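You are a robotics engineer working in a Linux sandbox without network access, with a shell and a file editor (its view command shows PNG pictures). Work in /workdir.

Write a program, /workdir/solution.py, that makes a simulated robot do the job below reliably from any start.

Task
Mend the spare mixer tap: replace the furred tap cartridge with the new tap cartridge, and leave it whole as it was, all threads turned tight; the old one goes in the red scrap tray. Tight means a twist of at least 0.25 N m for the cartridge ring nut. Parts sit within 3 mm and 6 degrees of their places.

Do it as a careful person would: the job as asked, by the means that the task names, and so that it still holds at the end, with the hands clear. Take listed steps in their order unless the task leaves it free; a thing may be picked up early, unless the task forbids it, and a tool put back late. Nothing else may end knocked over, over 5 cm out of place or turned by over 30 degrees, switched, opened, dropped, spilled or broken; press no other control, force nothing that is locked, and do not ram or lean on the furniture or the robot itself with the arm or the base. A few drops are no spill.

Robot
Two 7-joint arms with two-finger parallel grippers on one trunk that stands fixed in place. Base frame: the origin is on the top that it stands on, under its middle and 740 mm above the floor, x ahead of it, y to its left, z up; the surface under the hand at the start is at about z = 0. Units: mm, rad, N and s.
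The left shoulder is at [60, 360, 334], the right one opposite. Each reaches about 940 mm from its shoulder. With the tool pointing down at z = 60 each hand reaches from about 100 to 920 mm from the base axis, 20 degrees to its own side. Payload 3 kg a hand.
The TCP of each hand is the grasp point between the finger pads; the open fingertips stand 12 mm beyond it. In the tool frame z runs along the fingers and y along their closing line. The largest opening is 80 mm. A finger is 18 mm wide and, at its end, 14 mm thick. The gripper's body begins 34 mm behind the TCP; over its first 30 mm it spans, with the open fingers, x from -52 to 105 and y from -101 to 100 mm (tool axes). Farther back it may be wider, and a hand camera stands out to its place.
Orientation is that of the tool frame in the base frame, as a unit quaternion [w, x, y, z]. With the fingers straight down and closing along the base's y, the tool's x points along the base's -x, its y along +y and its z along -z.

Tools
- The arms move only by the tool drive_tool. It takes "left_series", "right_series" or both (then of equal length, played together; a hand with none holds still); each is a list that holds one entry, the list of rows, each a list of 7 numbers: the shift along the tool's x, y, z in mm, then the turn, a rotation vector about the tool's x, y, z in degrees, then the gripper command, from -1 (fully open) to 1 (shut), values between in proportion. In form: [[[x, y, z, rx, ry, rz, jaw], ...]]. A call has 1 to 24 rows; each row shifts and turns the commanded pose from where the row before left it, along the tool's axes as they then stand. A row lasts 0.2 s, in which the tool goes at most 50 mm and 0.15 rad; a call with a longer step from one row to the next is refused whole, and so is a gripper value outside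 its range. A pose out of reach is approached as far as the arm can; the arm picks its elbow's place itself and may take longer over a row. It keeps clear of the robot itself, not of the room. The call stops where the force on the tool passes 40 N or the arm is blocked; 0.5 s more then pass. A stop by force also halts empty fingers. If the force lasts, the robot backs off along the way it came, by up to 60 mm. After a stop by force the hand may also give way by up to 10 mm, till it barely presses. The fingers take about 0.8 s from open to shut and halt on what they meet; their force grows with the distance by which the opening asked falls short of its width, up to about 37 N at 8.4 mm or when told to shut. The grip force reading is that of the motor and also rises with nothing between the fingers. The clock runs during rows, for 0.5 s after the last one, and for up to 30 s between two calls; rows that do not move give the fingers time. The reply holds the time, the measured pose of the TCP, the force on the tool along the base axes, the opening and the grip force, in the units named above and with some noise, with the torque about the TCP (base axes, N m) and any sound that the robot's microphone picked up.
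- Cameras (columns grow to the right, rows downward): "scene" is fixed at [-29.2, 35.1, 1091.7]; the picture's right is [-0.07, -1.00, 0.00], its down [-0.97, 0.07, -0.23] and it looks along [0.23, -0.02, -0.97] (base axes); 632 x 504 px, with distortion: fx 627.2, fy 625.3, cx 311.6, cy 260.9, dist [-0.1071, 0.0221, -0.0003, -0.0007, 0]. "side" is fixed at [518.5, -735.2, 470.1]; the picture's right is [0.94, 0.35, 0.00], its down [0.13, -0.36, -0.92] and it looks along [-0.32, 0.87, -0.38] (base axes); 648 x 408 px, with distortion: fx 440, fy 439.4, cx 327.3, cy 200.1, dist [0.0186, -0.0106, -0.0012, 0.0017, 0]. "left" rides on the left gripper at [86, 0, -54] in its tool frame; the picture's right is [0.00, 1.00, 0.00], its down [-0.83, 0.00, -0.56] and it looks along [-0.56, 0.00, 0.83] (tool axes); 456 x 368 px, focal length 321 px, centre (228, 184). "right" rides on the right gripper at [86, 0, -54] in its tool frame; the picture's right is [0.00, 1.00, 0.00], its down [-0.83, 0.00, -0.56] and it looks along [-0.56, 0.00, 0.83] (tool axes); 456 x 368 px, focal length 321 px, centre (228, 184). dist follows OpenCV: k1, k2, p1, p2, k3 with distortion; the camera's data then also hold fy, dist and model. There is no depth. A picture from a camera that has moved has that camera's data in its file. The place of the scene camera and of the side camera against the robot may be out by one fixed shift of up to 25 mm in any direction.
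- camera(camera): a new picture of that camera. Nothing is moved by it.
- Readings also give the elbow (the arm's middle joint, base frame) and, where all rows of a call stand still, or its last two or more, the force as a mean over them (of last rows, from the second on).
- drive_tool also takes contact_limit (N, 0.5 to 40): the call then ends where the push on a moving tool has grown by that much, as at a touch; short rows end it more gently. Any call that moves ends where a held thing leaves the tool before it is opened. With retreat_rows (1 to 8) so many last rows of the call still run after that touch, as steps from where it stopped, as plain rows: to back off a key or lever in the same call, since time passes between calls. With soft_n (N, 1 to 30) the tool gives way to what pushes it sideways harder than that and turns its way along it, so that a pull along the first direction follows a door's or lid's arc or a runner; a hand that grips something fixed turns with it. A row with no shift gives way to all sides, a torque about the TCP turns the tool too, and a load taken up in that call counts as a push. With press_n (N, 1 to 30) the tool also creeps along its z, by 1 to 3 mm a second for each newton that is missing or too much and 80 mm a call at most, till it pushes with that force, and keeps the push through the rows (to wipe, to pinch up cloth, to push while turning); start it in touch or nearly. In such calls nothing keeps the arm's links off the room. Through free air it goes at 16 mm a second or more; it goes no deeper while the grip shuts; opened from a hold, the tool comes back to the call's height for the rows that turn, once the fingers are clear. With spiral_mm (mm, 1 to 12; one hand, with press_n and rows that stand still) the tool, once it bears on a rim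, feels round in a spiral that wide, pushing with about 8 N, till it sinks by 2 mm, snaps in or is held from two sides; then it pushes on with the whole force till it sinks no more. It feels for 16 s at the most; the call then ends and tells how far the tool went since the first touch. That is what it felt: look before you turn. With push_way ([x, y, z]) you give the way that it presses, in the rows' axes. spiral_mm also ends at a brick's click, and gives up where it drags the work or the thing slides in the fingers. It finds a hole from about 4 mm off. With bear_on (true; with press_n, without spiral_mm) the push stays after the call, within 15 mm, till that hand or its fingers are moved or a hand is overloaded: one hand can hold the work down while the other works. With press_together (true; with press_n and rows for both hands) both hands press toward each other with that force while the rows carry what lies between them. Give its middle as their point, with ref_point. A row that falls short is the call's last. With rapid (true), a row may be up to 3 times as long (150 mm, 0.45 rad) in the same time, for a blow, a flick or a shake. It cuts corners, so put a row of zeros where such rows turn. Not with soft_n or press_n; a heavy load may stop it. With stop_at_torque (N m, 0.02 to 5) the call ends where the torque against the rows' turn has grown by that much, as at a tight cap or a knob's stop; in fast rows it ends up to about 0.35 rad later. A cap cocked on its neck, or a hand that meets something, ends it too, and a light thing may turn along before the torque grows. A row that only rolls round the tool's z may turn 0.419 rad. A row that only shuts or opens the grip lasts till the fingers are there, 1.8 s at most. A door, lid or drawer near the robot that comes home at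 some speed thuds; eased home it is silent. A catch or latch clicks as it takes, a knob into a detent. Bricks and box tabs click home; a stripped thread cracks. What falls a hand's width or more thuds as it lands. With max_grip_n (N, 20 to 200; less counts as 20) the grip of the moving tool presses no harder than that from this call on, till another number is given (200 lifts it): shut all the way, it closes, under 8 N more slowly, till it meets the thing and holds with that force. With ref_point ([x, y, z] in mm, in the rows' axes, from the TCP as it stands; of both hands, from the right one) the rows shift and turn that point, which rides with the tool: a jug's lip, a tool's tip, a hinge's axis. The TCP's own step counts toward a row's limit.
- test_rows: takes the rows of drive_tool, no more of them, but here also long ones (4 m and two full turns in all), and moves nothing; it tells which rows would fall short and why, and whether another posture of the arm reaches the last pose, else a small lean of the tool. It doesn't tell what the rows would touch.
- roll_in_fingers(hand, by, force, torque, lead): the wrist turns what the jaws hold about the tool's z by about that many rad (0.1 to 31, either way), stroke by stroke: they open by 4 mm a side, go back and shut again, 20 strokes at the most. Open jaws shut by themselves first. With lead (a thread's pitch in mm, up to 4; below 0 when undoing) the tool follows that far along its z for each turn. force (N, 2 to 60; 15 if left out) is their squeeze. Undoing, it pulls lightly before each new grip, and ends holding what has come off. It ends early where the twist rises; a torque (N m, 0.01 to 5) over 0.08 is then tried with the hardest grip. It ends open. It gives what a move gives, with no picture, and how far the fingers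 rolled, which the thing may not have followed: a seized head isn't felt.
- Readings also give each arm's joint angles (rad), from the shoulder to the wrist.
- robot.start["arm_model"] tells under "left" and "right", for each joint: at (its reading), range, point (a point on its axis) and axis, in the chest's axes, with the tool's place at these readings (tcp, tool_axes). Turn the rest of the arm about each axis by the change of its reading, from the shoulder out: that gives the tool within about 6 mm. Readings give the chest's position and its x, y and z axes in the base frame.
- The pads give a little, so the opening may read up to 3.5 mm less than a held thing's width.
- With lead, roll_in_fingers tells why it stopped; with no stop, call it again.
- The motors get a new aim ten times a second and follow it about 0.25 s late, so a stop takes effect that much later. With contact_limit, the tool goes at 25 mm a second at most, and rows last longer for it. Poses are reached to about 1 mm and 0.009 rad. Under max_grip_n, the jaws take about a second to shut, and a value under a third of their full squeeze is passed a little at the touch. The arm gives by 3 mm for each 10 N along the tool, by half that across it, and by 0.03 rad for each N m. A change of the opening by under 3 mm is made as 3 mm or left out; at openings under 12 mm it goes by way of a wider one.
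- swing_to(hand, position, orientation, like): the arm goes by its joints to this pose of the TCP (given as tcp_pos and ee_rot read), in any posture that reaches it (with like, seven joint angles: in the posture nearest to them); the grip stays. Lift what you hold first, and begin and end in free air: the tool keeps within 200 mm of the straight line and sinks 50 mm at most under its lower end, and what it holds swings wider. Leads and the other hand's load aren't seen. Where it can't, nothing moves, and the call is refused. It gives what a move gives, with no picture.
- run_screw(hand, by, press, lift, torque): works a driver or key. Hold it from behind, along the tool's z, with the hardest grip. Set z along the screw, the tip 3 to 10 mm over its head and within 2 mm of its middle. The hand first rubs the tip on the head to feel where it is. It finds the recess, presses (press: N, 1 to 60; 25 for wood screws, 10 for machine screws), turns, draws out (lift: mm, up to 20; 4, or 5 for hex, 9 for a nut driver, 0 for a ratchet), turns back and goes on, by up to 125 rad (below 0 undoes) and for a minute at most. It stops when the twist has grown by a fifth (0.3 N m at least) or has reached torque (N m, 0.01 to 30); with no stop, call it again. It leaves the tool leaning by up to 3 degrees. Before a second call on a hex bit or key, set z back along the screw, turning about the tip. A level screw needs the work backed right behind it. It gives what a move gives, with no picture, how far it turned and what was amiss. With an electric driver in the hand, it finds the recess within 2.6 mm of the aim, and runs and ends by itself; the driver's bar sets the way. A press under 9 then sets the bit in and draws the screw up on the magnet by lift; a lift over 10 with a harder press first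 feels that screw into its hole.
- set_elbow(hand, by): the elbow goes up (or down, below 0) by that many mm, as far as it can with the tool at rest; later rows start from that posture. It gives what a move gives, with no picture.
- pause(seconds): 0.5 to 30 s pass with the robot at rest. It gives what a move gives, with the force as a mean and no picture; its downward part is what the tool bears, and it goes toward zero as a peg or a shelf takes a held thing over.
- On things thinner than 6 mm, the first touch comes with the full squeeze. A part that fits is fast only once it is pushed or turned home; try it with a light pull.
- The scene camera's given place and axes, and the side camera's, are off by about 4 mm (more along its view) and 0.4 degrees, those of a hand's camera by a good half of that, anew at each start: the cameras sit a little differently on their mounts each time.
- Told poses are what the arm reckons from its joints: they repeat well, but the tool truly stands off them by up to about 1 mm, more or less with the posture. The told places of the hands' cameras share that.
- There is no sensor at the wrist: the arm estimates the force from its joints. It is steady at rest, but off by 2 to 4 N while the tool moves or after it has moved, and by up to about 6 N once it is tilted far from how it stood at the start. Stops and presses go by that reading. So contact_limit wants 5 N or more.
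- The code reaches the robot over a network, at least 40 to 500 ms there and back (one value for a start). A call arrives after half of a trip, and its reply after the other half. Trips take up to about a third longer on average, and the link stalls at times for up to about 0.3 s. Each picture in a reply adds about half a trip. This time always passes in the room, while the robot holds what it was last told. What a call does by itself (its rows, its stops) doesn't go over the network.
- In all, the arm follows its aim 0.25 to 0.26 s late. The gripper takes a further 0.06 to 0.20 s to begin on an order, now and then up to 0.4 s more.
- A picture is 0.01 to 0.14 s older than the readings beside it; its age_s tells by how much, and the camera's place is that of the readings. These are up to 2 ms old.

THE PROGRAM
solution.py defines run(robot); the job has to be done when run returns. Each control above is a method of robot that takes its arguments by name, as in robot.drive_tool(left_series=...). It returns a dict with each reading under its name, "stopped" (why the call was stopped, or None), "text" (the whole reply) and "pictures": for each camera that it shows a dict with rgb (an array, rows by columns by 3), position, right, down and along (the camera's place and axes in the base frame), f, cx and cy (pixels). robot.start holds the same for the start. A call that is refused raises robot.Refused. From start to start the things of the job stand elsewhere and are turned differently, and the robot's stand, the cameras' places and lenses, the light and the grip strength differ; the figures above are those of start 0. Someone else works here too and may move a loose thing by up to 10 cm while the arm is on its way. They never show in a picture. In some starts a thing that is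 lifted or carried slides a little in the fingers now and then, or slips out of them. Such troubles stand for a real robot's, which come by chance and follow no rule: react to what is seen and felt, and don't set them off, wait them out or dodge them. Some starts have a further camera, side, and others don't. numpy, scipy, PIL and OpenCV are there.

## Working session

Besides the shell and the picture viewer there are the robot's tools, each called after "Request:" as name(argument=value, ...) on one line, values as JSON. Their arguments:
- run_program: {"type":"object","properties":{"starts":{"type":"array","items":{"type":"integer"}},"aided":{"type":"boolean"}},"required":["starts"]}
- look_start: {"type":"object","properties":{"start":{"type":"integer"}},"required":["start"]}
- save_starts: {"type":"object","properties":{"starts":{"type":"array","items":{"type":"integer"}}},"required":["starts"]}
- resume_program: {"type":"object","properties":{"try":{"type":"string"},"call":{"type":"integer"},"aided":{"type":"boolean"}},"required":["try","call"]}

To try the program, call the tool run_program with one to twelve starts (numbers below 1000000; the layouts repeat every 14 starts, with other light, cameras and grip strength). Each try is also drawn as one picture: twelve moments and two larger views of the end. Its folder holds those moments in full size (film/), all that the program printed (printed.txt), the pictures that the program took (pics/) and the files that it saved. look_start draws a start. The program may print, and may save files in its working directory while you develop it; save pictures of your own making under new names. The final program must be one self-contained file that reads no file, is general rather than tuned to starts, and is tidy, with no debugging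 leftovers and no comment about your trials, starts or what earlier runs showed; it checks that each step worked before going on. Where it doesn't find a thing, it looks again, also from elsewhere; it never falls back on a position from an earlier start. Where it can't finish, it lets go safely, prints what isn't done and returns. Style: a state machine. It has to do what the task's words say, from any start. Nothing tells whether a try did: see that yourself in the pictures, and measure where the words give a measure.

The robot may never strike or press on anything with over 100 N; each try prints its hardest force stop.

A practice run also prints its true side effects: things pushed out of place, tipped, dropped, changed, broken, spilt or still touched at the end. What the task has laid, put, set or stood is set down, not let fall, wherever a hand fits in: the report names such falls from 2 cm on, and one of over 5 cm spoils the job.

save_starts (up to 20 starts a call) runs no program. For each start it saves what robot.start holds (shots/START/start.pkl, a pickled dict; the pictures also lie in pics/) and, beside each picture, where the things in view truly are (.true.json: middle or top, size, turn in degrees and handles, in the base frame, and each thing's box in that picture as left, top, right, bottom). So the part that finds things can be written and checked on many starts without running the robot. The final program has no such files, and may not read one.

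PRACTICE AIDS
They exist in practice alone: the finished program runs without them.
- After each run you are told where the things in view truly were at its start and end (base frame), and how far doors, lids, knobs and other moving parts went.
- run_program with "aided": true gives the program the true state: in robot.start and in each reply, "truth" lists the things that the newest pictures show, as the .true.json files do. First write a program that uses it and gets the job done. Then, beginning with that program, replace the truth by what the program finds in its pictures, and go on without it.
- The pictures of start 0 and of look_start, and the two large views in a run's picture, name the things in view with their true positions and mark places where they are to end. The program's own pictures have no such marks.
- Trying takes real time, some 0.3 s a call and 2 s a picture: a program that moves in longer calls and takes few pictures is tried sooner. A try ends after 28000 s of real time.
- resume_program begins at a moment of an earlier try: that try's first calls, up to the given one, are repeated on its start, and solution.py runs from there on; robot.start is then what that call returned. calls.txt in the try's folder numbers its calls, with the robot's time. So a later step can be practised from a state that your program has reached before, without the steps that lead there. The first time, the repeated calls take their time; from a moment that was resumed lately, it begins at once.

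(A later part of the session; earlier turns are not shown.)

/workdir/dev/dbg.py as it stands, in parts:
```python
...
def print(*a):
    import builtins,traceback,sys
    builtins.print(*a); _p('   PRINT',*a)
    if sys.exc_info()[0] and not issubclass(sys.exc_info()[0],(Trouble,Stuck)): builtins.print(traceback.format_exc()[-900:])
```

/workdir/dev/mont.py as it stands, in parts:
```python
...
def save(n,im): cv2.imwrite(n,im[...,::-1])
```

Request:
run_program(starts=[450,451,452,453,454,455,456,457,458,459,460,463])

```text
start 450: the program ran to its end; ended at 65 s after 72 calls; force stops 0; side effects: none; picture: runs/134_start450/film.png
truly, at the start (base frame, mm): new tap cartridge middle [336.0, 303.0, 34.0], turned -82.0 degrees; cartridge ring nut middle [210.0, 290.0, 96.0], turned 180.0 degrees; mixer lever middle [210.0, 324.0, 129.0], turned 180.0 degrees; scrap dish top [205.0, -210.0, 4.0], turned -90.0 degrees; hobby tool box lid middle [634.0, 640.0, 167.0], turned to -0.0 degrees (shut 0.0, open 105.0); leaflet middle [547.0, 103.0, 133.0], turned -82.0 degrees; hobby tool box middle [635.0, 640.0, 62.0], turned -90.0 degrees; third socket switch middle [758.0, -255.0, 287.0], turned to -7.0 degrees (shut -7.0, open 7.0)
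truly, at the end (base frame, mm): new tap cartridge middle [336.0, 303.0, 34.0], turned -82.0 degrees; cartridge ring nut middle [210.0, 290.0, 96.0], turned 180.0 degrees; mixer lever middle [210.0, 324.0, 129.0], turned 180.0 degrees; scrap dish top [205.0, -210.0, 4.0], turned -90.0 degrees; fourth socket switch middle [758.0, -285.0, 287.0], turned to 7.0 degrees (shut -7.0, open 7.0); third socket switch middle [758.0, -255.0, 287.0], turned to -7.0 degrees (shut -7.0, open 7.0)
truly, parts that move: hobby tool box lid turns from 0 (shut) to 105 (open) degrees: -0 at the start, -0 to -0 on the way, -0 at the end; third socket switch turns from -7 (shut) to 7 (open) degrees: -7 at the start, -7 to -7 on the way, -7 at the end; fourth socket switch turns from -7 (shut) to 7 (open) degrees: 7 at the start, 7 to 7 on the way, 7 at the end
Giving up: the tap cannot be made out from close by.
Not done: the old cartridge is not in the tray; the new cartridge is not fitted; the ring nut is not fitted; the lever is not fitted

start 451: the program ran to its end; ended at 664 s after 428 calls; force stops 0; side effects: none; picture: runs/134_start451/film.png
truly, at the start (base frame, mm): new tap cartridge middle [148.0, 132.0, 34.0], turned -26.0 degrees; cartridge ring nut middle [210.0, 290.0, 96.0], turned -180.0 degrees; mixer lever middle [210.0, 324.0, 129.0], turned -180.0 degrees; scrap dish top [205.0, -210.0, 4.0], turned -90.0 degrees; hobby tool box lid middle [634.0, 640.0, 167.0], turned to -0.0 degrees (shut 0.0, open 105.0); leaflet middle [515.0, 194.0, 133.0], turned -78.0 degrees; hobby tool box middle [635.0, 640.0, 62.0], turned -90.0 degrees
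truly, at the end (base frame, mm): cartridge ring nut middle [210.0, 290.0, 96.0], turned -134.0 degrees; mixer lever middle [210.0, 324.0, 129.0], turned 180.0 degrees; furred tap cartridge middle [190.0, -225.0, 38.0], turned 95.0 degrees; scrap dish top [205.0, -210.0, 4.0], turned -90.0 degrees; fourth socket switch middle [759.0, -285.0, 287.0], turned to 7.0 degrees (shut -7.0, open 7.0); third socket switch middle [759.0, -255.0, 287.0], turned to -7.0 degrees (shut -7.0, open 7.0)
truly, parts that move: hobby tool box lid turns from 0 (shut) to 105 (open) degrees: -0 at the start, -0 to -0 on the way, -0 at the end; third socket switch turns from -7 (shut) to 7 (open) degrees: -7 at the start, -7 to -7 on the way, -7 at the end; fourth socket switch turns from -7 (shut) to 7 (open) degrees: 7 at the start, 7 to 7 on the way, 7 at the end
The tap has its new cartridge, and the old one is in the scrap tray.

start 452: the program ran to its end; ended at 839 s after 448 calls; force stops 0; side effects: none; picture: runs/134_start452/film.png
truly, at the start (base frame, mm): new tap cartridge middle [216.0, 175.0, 34.0], turned -125.0 degrees; cartridge ring nut middle [210.0, 290.0, 96.0], turned 180.0 degrees; mixer lever middle [210.0, 324.0, 129.0], turned 180.0 degrees; scrap dish top [205.0, -210.0, 4.0], turned -90.0 degrees; leaflet middle [576.0, 159.0, 133.0], turned -79.0 degrees; third socket switch middle [758.0, -255.0, 287.0], turned to -7.0 degrees (shut -7.0, open 7.0); hobby tool box lid middle [634.0, 640.0, 167.0], turned to -0.0 degrees (shut 0.0, open 105.0); fourth socket switch middle [758.0, -285.0, 287.0], turned to 7.0 degrees (shut -7.0, open 7.0); hobby tool box middle [635.0, 640.0, 62.0], turned -90.0 degrees
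truly, at the end (base frame, mm): new tap cartridge middle [210.0, 290.0, 95.0], turned -95.0 degrees; cartridge ring nut middle [210.0, 290.0, 97.0], turned -134.0 degrees; mixer lever middle [210.0, 324.0, 129.0], turned -180.0 degrees; furred tap cartridge middle [191.0, -220.0, 38.0], turned 118.0 degrees; scrap dish top [205.0, -210.0, 4.0], turned -90.0 degrees; fourth socket switch middle [758.0, -285.0, 287.0], turned to 7.0 degrees (shut -7.0, open 7.0); third socket switch middle [758.0, -255.0, 287.0], turned to -7.0 degrees (shut -7.0, open 7.0)
truly, parts that move: third socket switch turns from -7 (shut) to 7 (open) degrees: -7 at the start, -7 to -7 on the way, -7 at the end; hobby tool box lid turns from 0 (shut) to 105 (open) degrees: -0 at the start, -0 to -0 on the way, -0 at the end; fourth socket switch turns from -7 (shut) to 7 (open) degrees: 7 at the start, 7 to 7 on the way, 7 at the end
Looking for the new cartridge.
The tap has its new cartridge, and the old one is in the scrap tray.

start 453: the program ran to its end; ended at 774 s after 454 calls; force stops 0; side effects: none; picture: runs/134_start453/film.png
truly, at the start (base frame, mm): new tap cartridge middle [128.0, 31.0, 34.0], turned 96.0 degrees; cartridge ring nut middle [260.0, 240.0, 96.0], turned 180.0 degrees; mixer lever middle [260.0, 274.0, 129.0], turned 180.0 degrees; scrap dish top [255.0, -260.0, 4.0], turned -90.0 degrees; hobby tool box lid middle [684.0, 590.0, 167.0], turned to -0.0 degrees (shut 0.0, open 105.0); leaflet middle [632.0, 127.0, 133.0], turned -105.0 degrees; third socket switch middle [808.0, -305.0, 287.0], turned to -7.0 degrees (shut -7.0, open 7.0); fourth socket switch middle [808.0, -335.0, 287.0], turned to 7.0 degrees (shut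 -7.0, open 7.0); hobby tool box middle [685.0, 590.0, 62.0], turned -90.0 degrees
truly, at the end (base frame, mm): new tap cartridge middle [260.0, 240.0, 95.0], turned -166.0 degrees; cartridge ring nut middle [260.0, 240.0, 96.0], turned -59.0 degrees; mixer lever middle [260.0, 274.0, 129.0], turned -179.0 degrees; furred tap cartridge middle [240.0, -266.0, 38.0], turned 144.0 degrees; scrap dish top [255.0, -260.0, 4.0], turned -90.0 degrees; fourth socket switch middle [808.0, -335.0, 287.0], turned to 7.0 degrees (shut -7.0, open 7.0); third socket switch middle [808.0, -305.0, 287.0], turned to -7.0 degrees (shut -7.0, open 7.0)
truly, parts that move: hobby tool box lid turns from 0 (shut) to 105 (open) degrees: -0 at the start, -0 to -0 on the way, -0 at the end; third socket switch turns from -7 (shut) to 7 (open) degrees: -7 at the start, -7 to -7 on the way, -7 at the end; fourth socket switch turns from -7 (shut) to 7 (open) degrees: 7 at the start, 7 to 7 on the way, 7 at the end
Looking for the new cartridge.
fetch: the fingers closed to 32 mm, not on the new cartridge
mount: the part has slipped
Looking for the new cartridge.
Looking for the new cartridge.
The tap has its new cartridge, and the old one is in the scrap tray.

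start 454: the program ran to its end; ended at 590 s after 348 calls; force stops 0; side effects: none; picture: runs/134_start454/film.png
truly, at the start (base frame, mm): new tap cartridge middle [193.0, -54.0, 34.0], turned -52.0 degrees; cartridge ring nut middle [260.0, 140.0, 96.0], turned -180.0 degrees; mixer lever middle [260.0, 174.0, 129.0], turned -180.0 degrees; scrap dish top [255.0, -360.0, 4.0], turned -90.0 degrees; hobby tool box lid middle [684.0, 490.0, 167.0], turned to -0.0 degrees (shut 0.0, open 105.0); third socket switch middle [809.0, -405.0, 287.0], turned to -7.0 degrees (shut -7.0, open 7.0); fourth socket switch middle [809.0, -435.0, 287.0], turned to 7.0 degrees (shut -7.0, open 7.0); leaflet middle [564.0, 37.0, 133.0], turned -98.0 degrees; hobby tool box middle [685.0, 490.0, 62.0], turned -90.0 degrees
truly, at the end (base frame, mm): new tap cartridge middle [260.0, 140.0, 95.0], turned -4.0 degrees; cartridge ring nut middle [260.0, 140.0, 97.0], turned -56.0 degrees; mixer lever middle [260.0, 174.0, 129.0], turned 180.0 degrees; furred tap cartridge middle [234.0, -360.0, 38.0], turned 96.0 degrees; scrap dish top [255.0, -360.0, 4.0], turned -90.0 degrees; fourth socket switch middle [809.0, -435.0, 287.0], turned to 7.0 degrees (shut -7.0, open 7.0); third socket switch middle [809.0, -405.0, 287.0], turned to -7.0 degrees (shut -7.0, open 7.0)
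truly, parts that move: hobby tool box lid turns from 0 (shut) to 105 (open) degrees: -0 at the start, -0 to -0 on the way, -0 at the end; third socket switch turns from -7 (shut) to 7 (open) degrees: -7 at the start, -7 to -7 on the way, -7 at the end; fourth socket switch turns from -7 (shut) to 7 (open) degrees: 7 at the start, 7 to 7 on the way, 7 at the end
The tap has its new cartridge, and the old one is in the scrap tray.

start 455: the program ran to its end; ended at 630 s after 385 calls; force stops 0; side effects: none; picture: runs/134_start455/film.png
truly, at the start (base frame, mm): new tap cartridge middle [103.0, 79.0, 34.0], turned 28.0 degrees; cartridge ring nut middle [260.0, 140.0, 96.0], turned -180.0 degrees; mixer lever middle [260.0, 174.0, 129.0], turned -180.0 degrees; scrap dish top [255.0, -360.0, 4.0], turned -90.0 degrees; leaflet middle [553.0, -47.0, 133.0], turned -87.0 degrees; hobby tool box lid middle [684.0, 490.0, 167.0], turned to -0.0 degrees (shut 0.0, open 105.0); third socket switch middle [809.0, -405.0, 287.0], turned to -7.0 degrees (shut -7.0, open 7.0); fourth socket switch middle [809.0, -435.0, 287.0], turned to 7.0 degrees (shut -7.0, open 7.0)
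truly, at the end (base frame, mm): new tap cartridge middle [260.0, 140.0, 95.0], turned 80.0 degrees; cartridge ring nut middle [260.0, 140.0, 96.0], turned -61.0 degrees; mixer lever middle [260.0, 174.0, 129.0], turned 180.0 degrees; furred tap cartridge middle [236.0, -364.0, 38.0], turned 31.0 degrees; scrap dish top [255.0, -360.0, 4.0], turned -90.0 degrees; fourth socket switch middle [809.0, -435.0, 287.0], turned to 7.0 degrees (shut -7.0, open 7.0); third socket switch middle [809.0, -405.0, 287.0], turned to -7.0 degrees (shut -7.0, open 7.0)
truly, parts that move: hobby tool box lid turns from 0 (shut) to 105 (open) degrees: -0 at the start, -0 to -0 on the way, -0 at the end; third socket switch turns from -7 (shut) to 7 (open) degrees: -7 at the start, -7 to -7 on the way, -7 at the end; fourth socket switch turns from -7 (shut) to 7 (open) degrees: 7 at the start, 7 to 7 on the way, 7 at the end
Looking for the new cartridge.
The tap has its new cartridge, and the old one is in the scrap tray.

start 456: the program ran to its end; ended at 589 s after 354 calls; force stops 0; side effects: none; picture: runs/134_start456/film.png
truly, at the start (base frame, mm): new tap cartridge middle [138.0, 120.0, 34.0], turned 155.0 degrees; cartridge ring nut middle [260.0, 240.0, 96.0], turned -180.0 degrees; mixer lever middle [260.0, 274.0, 129.0], turned -180.0 degrees; scrap dish top [255.0, -260.0, 4.0], turned -90.0 degrees; leaflet middle [560.0, 53.0, 133.0], turned -83.0 degrees; hobby tool box lid middle [684.0, 590.0, 167.0], turned to -0.0 degrees (shut 0.0, open 105.0); hobby tool box middle [685.0, 590.0, 62.0], turned -90.0 degrees
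truly, at the end (base frame, mm): cartridge ring nut middle [260.0, 240.0, 97.0], turned -60.0 degrees; mixer lever middle [260.0, 274.0, 129.0], turned -180.0 degrees; furred tap cartridge middle [241.0, -263.0, 38.0], turned 138.0 degrees; scrap dish top [255.0, -260.0, 4.0], turned -90.0 degrees; fourth socket switch middle [809.0, -335.0, 287.0], turned to 7.0 degrees (shut -7.0, open 7.0); third socket switch middle [809.0, -305.0, 287.0], turned to -7.0 degrees (shut -7.0, open 7.0)
truly, parts that move: hobby tool box lid turns from 0 (shut) to 105 (open) degrees: -0 at the start, -0 to -0 on the way, -0 at the end; fourth socket switch turns from -7 (shut) to 7 (open) degrees: 7 at the start, 7 to 7 on the way, 7 at the end; third socket switch turns from -7 (shut) to 7 (open) degrees: -7 at the start, -7 to -7 on the way, -7 at the end
The tap has its new cartridge, and the old one is in the scrap tray.

start 457: the program ran to its end; ended at 523 s after 331 calls; force stops 0; side effects: none; picture: runs/134_start457/film.png
truly, at the start (base frame, mm): new tap cartridge middle [385.0, 228.0, 34.0], turned -133.0 degrees; cartridge ring nut middle [260.0, 140.0, 96.0], turned 180.0 degrees; mixer lever middle [260.0, 174.0, 129.0], turned 180.0 degrees; scrap dish top [185.0, -42.0, 4.0], turned -96.0 degrees; leaflet middle [619.0, 41.0, 133.0], turned -107.0 degrees; hobby tool box lid middle [684.0, 490.0, 167.0], turned to -0.0 degrees (shut 0.0, open 105.0); hobby tool box middle [685.0, 490.0, 62.0], turned -90.0 degrees; red scrap tray middle [185.0, -42.0, 13.0], turned -96.0 degrees
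truly, at the end (base frame, mm): new tap cartridge middle [260.0, 140.0, 95.0], turned 122.0 degrees; cartridge ring nut middle [260.0, 140.0, 96.0], turned -56.0 degrees; mixer lever middle [261.0, 174.0, 129.0], turned 179.0 degrees; furred tap cartridge middle [191.0, -37.0, 38.0], turned -97.0 degrees; scrap dish top [185.0, -42.0, 4.0], turned -96.0 degrees; third socket switch middle [808.0, -405.0, 287.0], turned to -7.0 degrees (shut -7.0, open 7.0); fourth socket switch middle [808.0, -435.0, 287.0], turned to 7.0 degrees (shut -7.0, open 7.0)
truly, parts that move: hobby tool box lid turns from 0 (shut) to 105 (open) degrees: -0 at the start, -0 to -0 on the way, -0 at the end; third socket switch turns from -7 (shut) to 7 (open) degrees: -7 at the start, -7 to -7 on the way, -7 at the end; fourth socket switch turns from -7 (shut) to 7 (open) degrees: 7 at the start, 7 to 7 on the way, 7 at the end
The tap has its new cartridge, and the old one is in the scrap tray.

start 458: the program ran to its end; ended at 607 s after 372 calls; force stops 0; side effects: none; picture: runs/134_start458/film.png
truly, at the start (base frame, mm): new tap cartridge middle [190.0, 71.0, 34.0], turned 102.0 degrees; cartridge ring nut middle [260.0, 240.0, 96.0], turned 180.0 degrees; mixer lever middle [260.0, 274.0, 129.0], turned 180.0 degrees; scrap dish top [255.0, -260.0, 4.0], turned -90.0 degrees; leaflet middle [551.0, 40.0, 133.0], turned -93.0 degrees; hobby tool box lid middle [684.0, 590.0, 167.0], turned to -0.0 degrees (shut 0.0, open 105.0); hobby tool box middle [685.0, 590.0, 62.0], turned -90.0 degrees
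truly, at the end (base frame, mm): new tap cartridge middle [260.0, 240.0, 95.0], turned 105.0 degrees; cartridge ring nut middle [260.0, 240.0, 97.0], turned -58.0 degrees; mixer lever middle [260.0, 274.0, 129.0], turned 180.0 degrees; furred tap cartridge middle [240.0, -266.0, 38.0], turned 142.0 degrees; scrap dish top [255.0, -260.0, 4.0], turned -90.0 degrees; fourth socket switch middle [808.0, -335.0, 287.0], turned to 7.0 degrees (shut -7.0, open 7.0)
truly, parts that move: hobby tool box lid turns from 0 (shut) to 105 (open) degrees: -0 at the start, -0 to -0 on the way, -0 at the end; fourth socket switch turns from -7 (shut) to 7 (open) degrees: 7 at the start, 7 to 7 on the way, 7 at the end; third socket switch turns from -7 (shut) to 7 (open) degrees: -7 at the start, -7 to -7 on the way, -7 at the end
fetch: the part has slipped
Looking for the lever.
The tap has its new cartridge, and the old one is in the scrap tray.

start 459: the program ran to its end; ended at 599 s after 337 calls; force stops 0; side effects: none; picture: runs/134_start459/film.png
truly, at the start (base frame, mm): new tap cartridge middle [280.0, 215.0, 34.0], turned -126.0 degrees; cartridge ring nut middle [354.0, 339.0, 96.0], turned 135.0 degrees; mixer lever middle [377.0, 363.0, 129.0], turned 135.0 degrees; scrap dish top [158.0, 157.0, 4.0], turned -112.0 degrees; leaflet middle [417.0, 32.0, 133.0], turned -151.0 degrees
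truly, at the end (base frame, mm): new tap cartridge middle [354.0, 340.0, 95.0], turned -81.0 degrees; cartridge ring nut middle [354.0, 339.0, 97.0], turned -112.0 degrees; mixer lever middle [377.0, 364.0, 129.0], turned 136.0 degrees; furred tap cartridge middle [155.0, 169.0, 38.0], turned 71.0 degrees; scrap dish top [158.0, 157.0, 4.0], turned -112.0 degrees; leaflet middle [417.0, 32.0, 133.0], turned -151.0 degrees
truly, parts that move: hobby tool box lid turns from 0 (shut) to 105 (open) degrees: -0 at the start, -0 to -0 on the way, -0 at the end
The tap has its new cartridge, and the old one is in the scrap tray.

start 460: the program ran to its end; ended at 897 s after 590 calls; force stops 0; side effects: none; picture: runs/134_start460/film.png
truly, at the start (base frame, mm): new tap cartridge middle [206.0, 60.0, 34.0], turned -70.0 degrees; cartridge ring nut middle [210.0, 290.0, 96.0], turned 180.0 degrees; mixer lever middle [210.0, 324.0, 129.0], turned 180.0 degrees; scrap dish top [205.0, -210.0, 4.0], turned -90.0 degrees; hobby tool box lid middle [634.0, 640.0, 167.0], turned to -0.0 degrees (shut 0.0, open 105.0); third socket switch middle [758.0, -255.0, 287.0], turned to -7.0 degrees (shut -7.0, open 7.0); leaflet middle [552.0, 187.0, 133.0], turned -91.0 degrees; fourth socket switch middle [758.0, -285.0, 287.0], turned to 7.0 degrees (shut -7.0, open 7.0); hobby tool box middle [635.0, 640.0, 62.0], turned -90.0 degrees
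truly, at the end (base frame, mm): new tap cartridge middle [210.0, 289.0, 95.0], turned -25.0 degrees; cartridge ring nut middle [210.0, 290.0, 96.0], turned 31.0 degrees; mixer lever middle [210.0, 324.0, 129.0], turned 179.0 degrees; furred tap cartridge middle [197.0, -220.0, 38.0], turned -149.0 degrees; scrap dish top [205.0, -210.0, 4.0], turned -90.0 degrees; fourth socket switch middle [758.0, -285.0, 287.0], turned to 7.0 degrees (shut -7.0, open 7.0); third socket switch middle [758.0, -255.0, 287.0], turned to -7.0 degrees (shut -7.0, open 7.0)
truly, parts that move: hobby tool box lid turns from 0 (shut) to 105 (open) degrees: -0 at the start, -0 to -0 on the way, -0 at the end; third socket switch turns from -7 (shut) to 7 (open) degrees: -7 at the start, -7 to -7 on the way, -7 at the end; fourth socket switch turns from -7 (shut) to 7 (open) degrees: 7 at the start, 7 to 7 on the way, 7 at the end
park: the part has slipped
Looking for the ring nut.
fetch: the part has slipped
Looking for the old cartridge.
Looking for the ring nut.
mount: the part has slipped
Looking for the ring nut.
mount: the part has slipped
Looking for the ring nut.
Looking for the ring nut.
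The tap has its new cartridge, and the old one is in the scrap tray.

start 463: the program ran to its end; ended at 541 s after 370 calls; force stops 0; side effects: none; picture: runs/134_start463/film.png
truly, at the start (base frame, mm): new tap cartridge middle [250.0, 476.0, 34.0], turned -90.0 degrees; cartridge ring nut middle [354.0, 339.0, 96.0], turned 135.0 degrees; mixer lever middle [377.0, 363.0, 129.0], turned 135.0 degrees; scrap dish top [162.0, 190.0, 4.0], turned 37.0 degrees; leaflet middle [380.0, 26.0, 133.0], turned -134.0 degrees
truly, at the end (base frame, mm): new tap cartridge middle [354.0, 340.0, 95.0], turned 158.0 degrees; cartridge ring nut middle [354.0, 339.0, 96.0], turned -114.0 degrees; mixer lever middle [377.0, 364.0, 129.0], turned 136.0 degrees; furred tap cartridge middle [164.0, 212.0, 38.0], turned 48.0 degrees; scrap dish top [162.0, 190.0, 4.0], turned 37.0 degrees; leaflet middle [380.0, 26.0, 133.0], turned -134.0 degrees; fourth socket switch middle [335.0, -455.0, 287.0], turned to 7.0 degrees (shut -7.0, open 7.0)
truly, parts that move: fourth socket switch turns from -7 (shut) to 7 (open) degrees: 7 at the start, 7 to 7 on the way, 7 at the end; hobby tool box lid turns from 0 (shut) to 105 (open) degrees: -0 at the start, -0 to -0 on the way, -0 at the end
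The tap has its new cartridge, and the old one is in the scrap tray.
```

```bash
cd /workdir; ls runs/134_start450 runs/134_start450/pics; cat runs/134_start450/printed.txt; cat runs/134_start450/calls.txt | head -90; cmp solution.py dev/final_134.py && echo same
```

```text
runs/134_start450:
calls.txt
film
film.png
pics
printed.txt
solution.py

runs/134_start450/pics:
000_left.json
000_left.png
000_right.json
000_right.png
000_scene.json
000_scene.png
000_side.json
000_side.png
016_scene.json
016_scene.png
018_right.json
018_right.png
021_right.json
021_right.png
022_scene.json
022_scene.png
Giving up: the tap cannot be made out from close by.
Not done: the old cartridge is not in the tray; the new cartridge is not fitted; the ring nut is not fitted; the lever is not fitted
1 1.4 s test_rows
2 2.9 s drive_tool
3 3.9 s swing_to
4 15.3 s drive_tool
5 16.6 s swing_to
6 29.1 s drive_tool
7 30.3 s swing_to
8 43.6 s drive_tool
9 45.0 s swing_to
10 45.1 s test_rows
11 47.3 s drive_tool
12 48.3 s swing_to
13 48.4 s camera
14 49.9 s test_rows
15 50.0 s camera
16 50.2 s test_rows
17 52.8 s drive_tool
18 52.9 s camera
19 54.3 s camera
20 55.9 s test_rows
21 56.0 s test_rows
22 56.0 s test_rows
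23 56.1 s test_rows
24 56.3 s test_rows
25 56.4 s test_rows
26 56.4 s test_rows
27 56.5 s test_rows
28 56.6 s test_rows
29 56.7 s test_rows
30 56.8 s test_rows
31 56.9 s test_rows
32 57.0 s test_rows
33 57.1 s test_rows
34 57.2 s test_rows
35 57.3 s test_rows
36 57.4 s test_rows
37 57.5 s test_rows
38 57.6 s test_rows
39 57.7 s test_rows
40 57.8 s test_rows
41 57.9 s test_rows
42 58.0 s test_rows
43 58.0 s test_rows
44 58.1 s test_rows
45 58.2 s test_rows
46 58.3 s test_rows
47 58.4 s test_rows
48 58.5 s test_rows
49 58.6 s test_rows
50 58.7 s test_rows
51 58.8 s test_rows
52 58.9 s test_rows
53 59.0 s test_rows
54 59.1 s test_rows
55 59.2 s test_rows
56 59.3 s test_rows
57 59.4 s test_rows
58 59.5 s test_rows
59 59.6 s test_rows
60 59.9 s test_rows
61 59.9 s test_rows
62 60.0 s test_rows
63 60.1 s test_rows
64 60.2 s test_rows
65 60.3 s test_rows
66 60.4 s test_rows
67 60.5 s test_rows
68 60.6 s test_rows
69 60.7 s test_rows
70 60.9 s test_rows
71 63.9 s drive_tool
72 65.0 s swing_to
same
```

View /workdir/runs/134_start450/film.png

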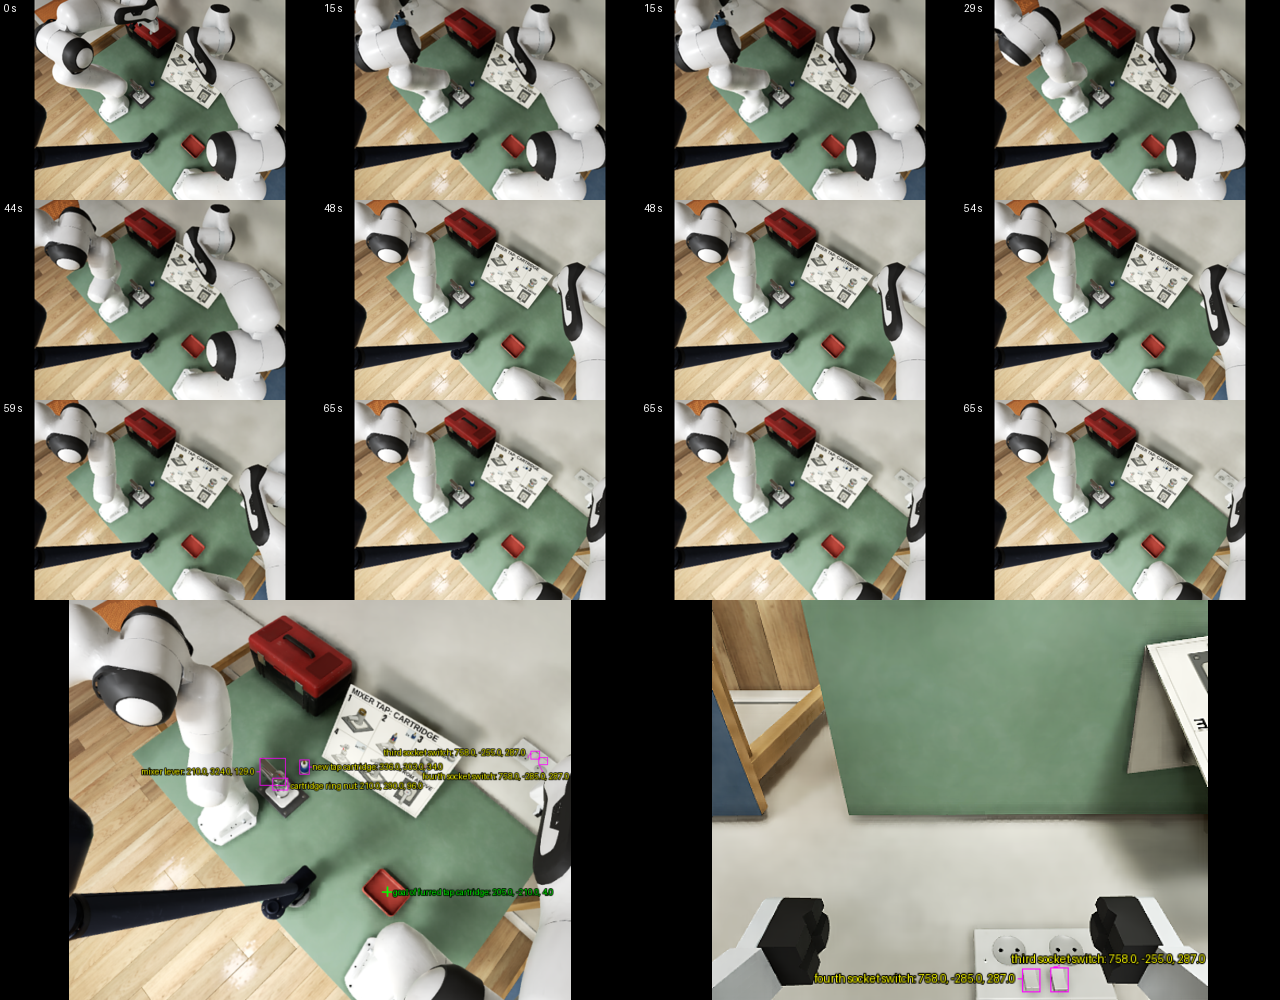

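```bash
cd /workdir; python3 -c "
from PIL import Image
import glob
fs=['000_scene','016_scene','022_scene','018_right','021_right','000_side']
ims=[Image.open('runs/134_start450/pics/%s.png'%f).convert('RGB') for f in fs]
W=max(i.width for i in ims);H=max(i.height for i in ims)
m=Image.new('RGB',(W*3,H*2))
for k,i in enumerate(ims): m.paste(i,((k%3)*W,(k//3)*H))
m.save('/tmp/m450.png');print(m.size)
"; cat dev/src/d_survey.py
```

```text
(1944, 1008)
# ------------------------------------------------------------------------- the table from afar

CELL = 4.0
GRID = np.dstack([*np.meshgrid(np.arange(-100, 900, CELL), np.arange(-850, 850, CELL), indexing="ij"),
                  np.zeros((250, 425))])
PLATE, PLINTH, TRAY = (80, 60), (50, 42), (65, 50)       # half lengths and half widths
TRAY_FLOOR, TRAY_RIM = 4.0, 25.0


def rectangle(half, heading, margin=0.0):
    """The cells of a rectangle with these half sides, in the middle of a small piece of the grid."""
    x, y = np.meshgrid(*[np.arange(-32, 33) * CELL] * 2, indexing="ij")
    cos, sin, _ = level(heading)
    return (abs(x * cos + y * sin) < half[0] + margin) & (abs(y * cos - x * sin) < half[1] + margin)


@cache
def spot_tap(view):
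    """The middle of the tap's dark plate with the white plinth on it, or None; in doubt its outline decides."""
    points = GRID + 10 * UP
    table = view.from_above(view.table, points)
    grey = view.from_above(~view.table & ~view.red, points)
    light = view.from_above(view.logs.mean(axis=2), points)
    best = np.zeros(table.shape)
    for angle in range(0, 180, 10):
        def box(half, margin):
            return rectangle(half, angle, margin)

        def mean(image, area):
            return cv2.filter2D(image, -1, (area / area.sum()).astype(np.float32))

        contrast = mean(light, box(PLINTH, -3) & ~box(PLINTH, -14)) - mean(light, box(PLATE, -3) & ~box(PLINTH, 4))
        score = mean(grey, box(PLATE, -3)) ** 3 * mean(table, box(PLATE, 18) & ~box(PLATE, 6))
        best = np.maximum(best, score * np.clip(contrast / 0.3, 0, 1))
    peaks = (best == ndimage.maximum_filter(best, 31)) & (best > 0.3)
    likely = GRID[peaks][np.argsort(-best[peaks])][:2]
    return next((place for place in likely if best.max() > 0.6 or search_tap(view, place).share > SEEN), None)


def spot_tray(view):
    """The tray's middle and the way its long side runs, or None."""
    points = GRID + 0.8 * TRAY_RIM * UP
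    table = view.from_above(view.table, points) > 0.5
    found = []
    for cells in blobs(view.from_above(view.red, points) > 0.5):
        outline = GRID[cells[:, 1], cells[:, 0], :2].astype(np.float32)
        middle, size, angle = cv2.minAreaRect(outline)
        patch = np.zeros(table.shape, np.uint8)
        cv2.fillConvexPoly(patch, cv2.convexHull(cells.astype(np.int32)), 1)
        border = cv2.dilate(patch, disc(4)) > cv2.dilate(patch, disc(2))
        misfit = abs(max(size) - 2 * TRAY[0]) + abs(min(size) - 2 * TRAY[1])
        if min(size) > 40 and max(size) < 175 and table[border].mean() > 0.4:
            found.append((misfit, point(middle, 0), angle + 90 * (size[1] > size[0])))
    return min(found, key=lambda item: item[0])[1:] if found else None


def spot_tray_again(view, tray):
    """The tray's middle and heading, as near to its last lie as the piece of it that shows allows; or None."""
    distance = apart(GRID, tray.foot)
    red, table = (view.from_above(pixels, GRID + TRAY_RIM * UP) for pixels in (view.red, view.table))
    fits = []
    for turn in range(-90, 90, 5):
        area = rectangle(TRAY, tray.heading + turn).astype(np.float32)
        filled = cv2.filter2D(red - table, -1, area / area.sum())
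        score = np.where(distance < 150, filled - distance / 2000 - abs(turn) / 2000, -1)
        best = np.unravel_index(score.argmax(), score.shape)
        fits.append((score[best], GRID[best], tray.heading + turn))
    score, place, heading = max(fits, key=lambda found: found[0])
    return (place, heading) if score > 0.2 else None


def spot_blue(view):
    """Where the blue body of the new cartridge shows, or None."""
    points = GRID + 22 * UP
    blue, table = view.from_above(view.blue, points), view.from_above(view.table, points)
    around = cv2.filter2D(table, -1, disc(12) / disc(12).sum())
    amount = cv2.filter2D(blue, -1, disc(6).astype(np.float32)) * CELL ** 2
    off_mast = apart(GRID, np.zeros(2)) > 85
    score = cv2.GaussianBlur(amount * around * off_mast, (0, 0), 2)
    return GRID[np.unravel_index(score.argmax(), score.shape)] if score.max() > 70 else None


def spot_loose(view, known, near, span):
    """Places within the span where something small shows that is neither table nor known, the likeliest first."""
    points, plain = GRID + 15 * UP, view.table | view.red | known
    table, other = view.from_above(plain, points), view.from_above(~plain, points)
    ring = disc(16) - np.pad(disc(10), 6)
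    inner, around, shown = (cv2.filter2D(image, -1, area / area.sum())
                            for image, area in ((other, disc(4)), (table, ring), (table + other, ring)))
    distance = apart(GRID, near)
    score = cv2.GaussianBlur(inner * around / np.maximum(shown, 0.3), (0, 0), 1.2)
    peaks = (score == ndimage.maximum_filter(score, 9)) & (score > 0.25) & (distance < span)
    return GRID[peaks][np.argsort((distance / span / 3 - score)[peaks])]
```

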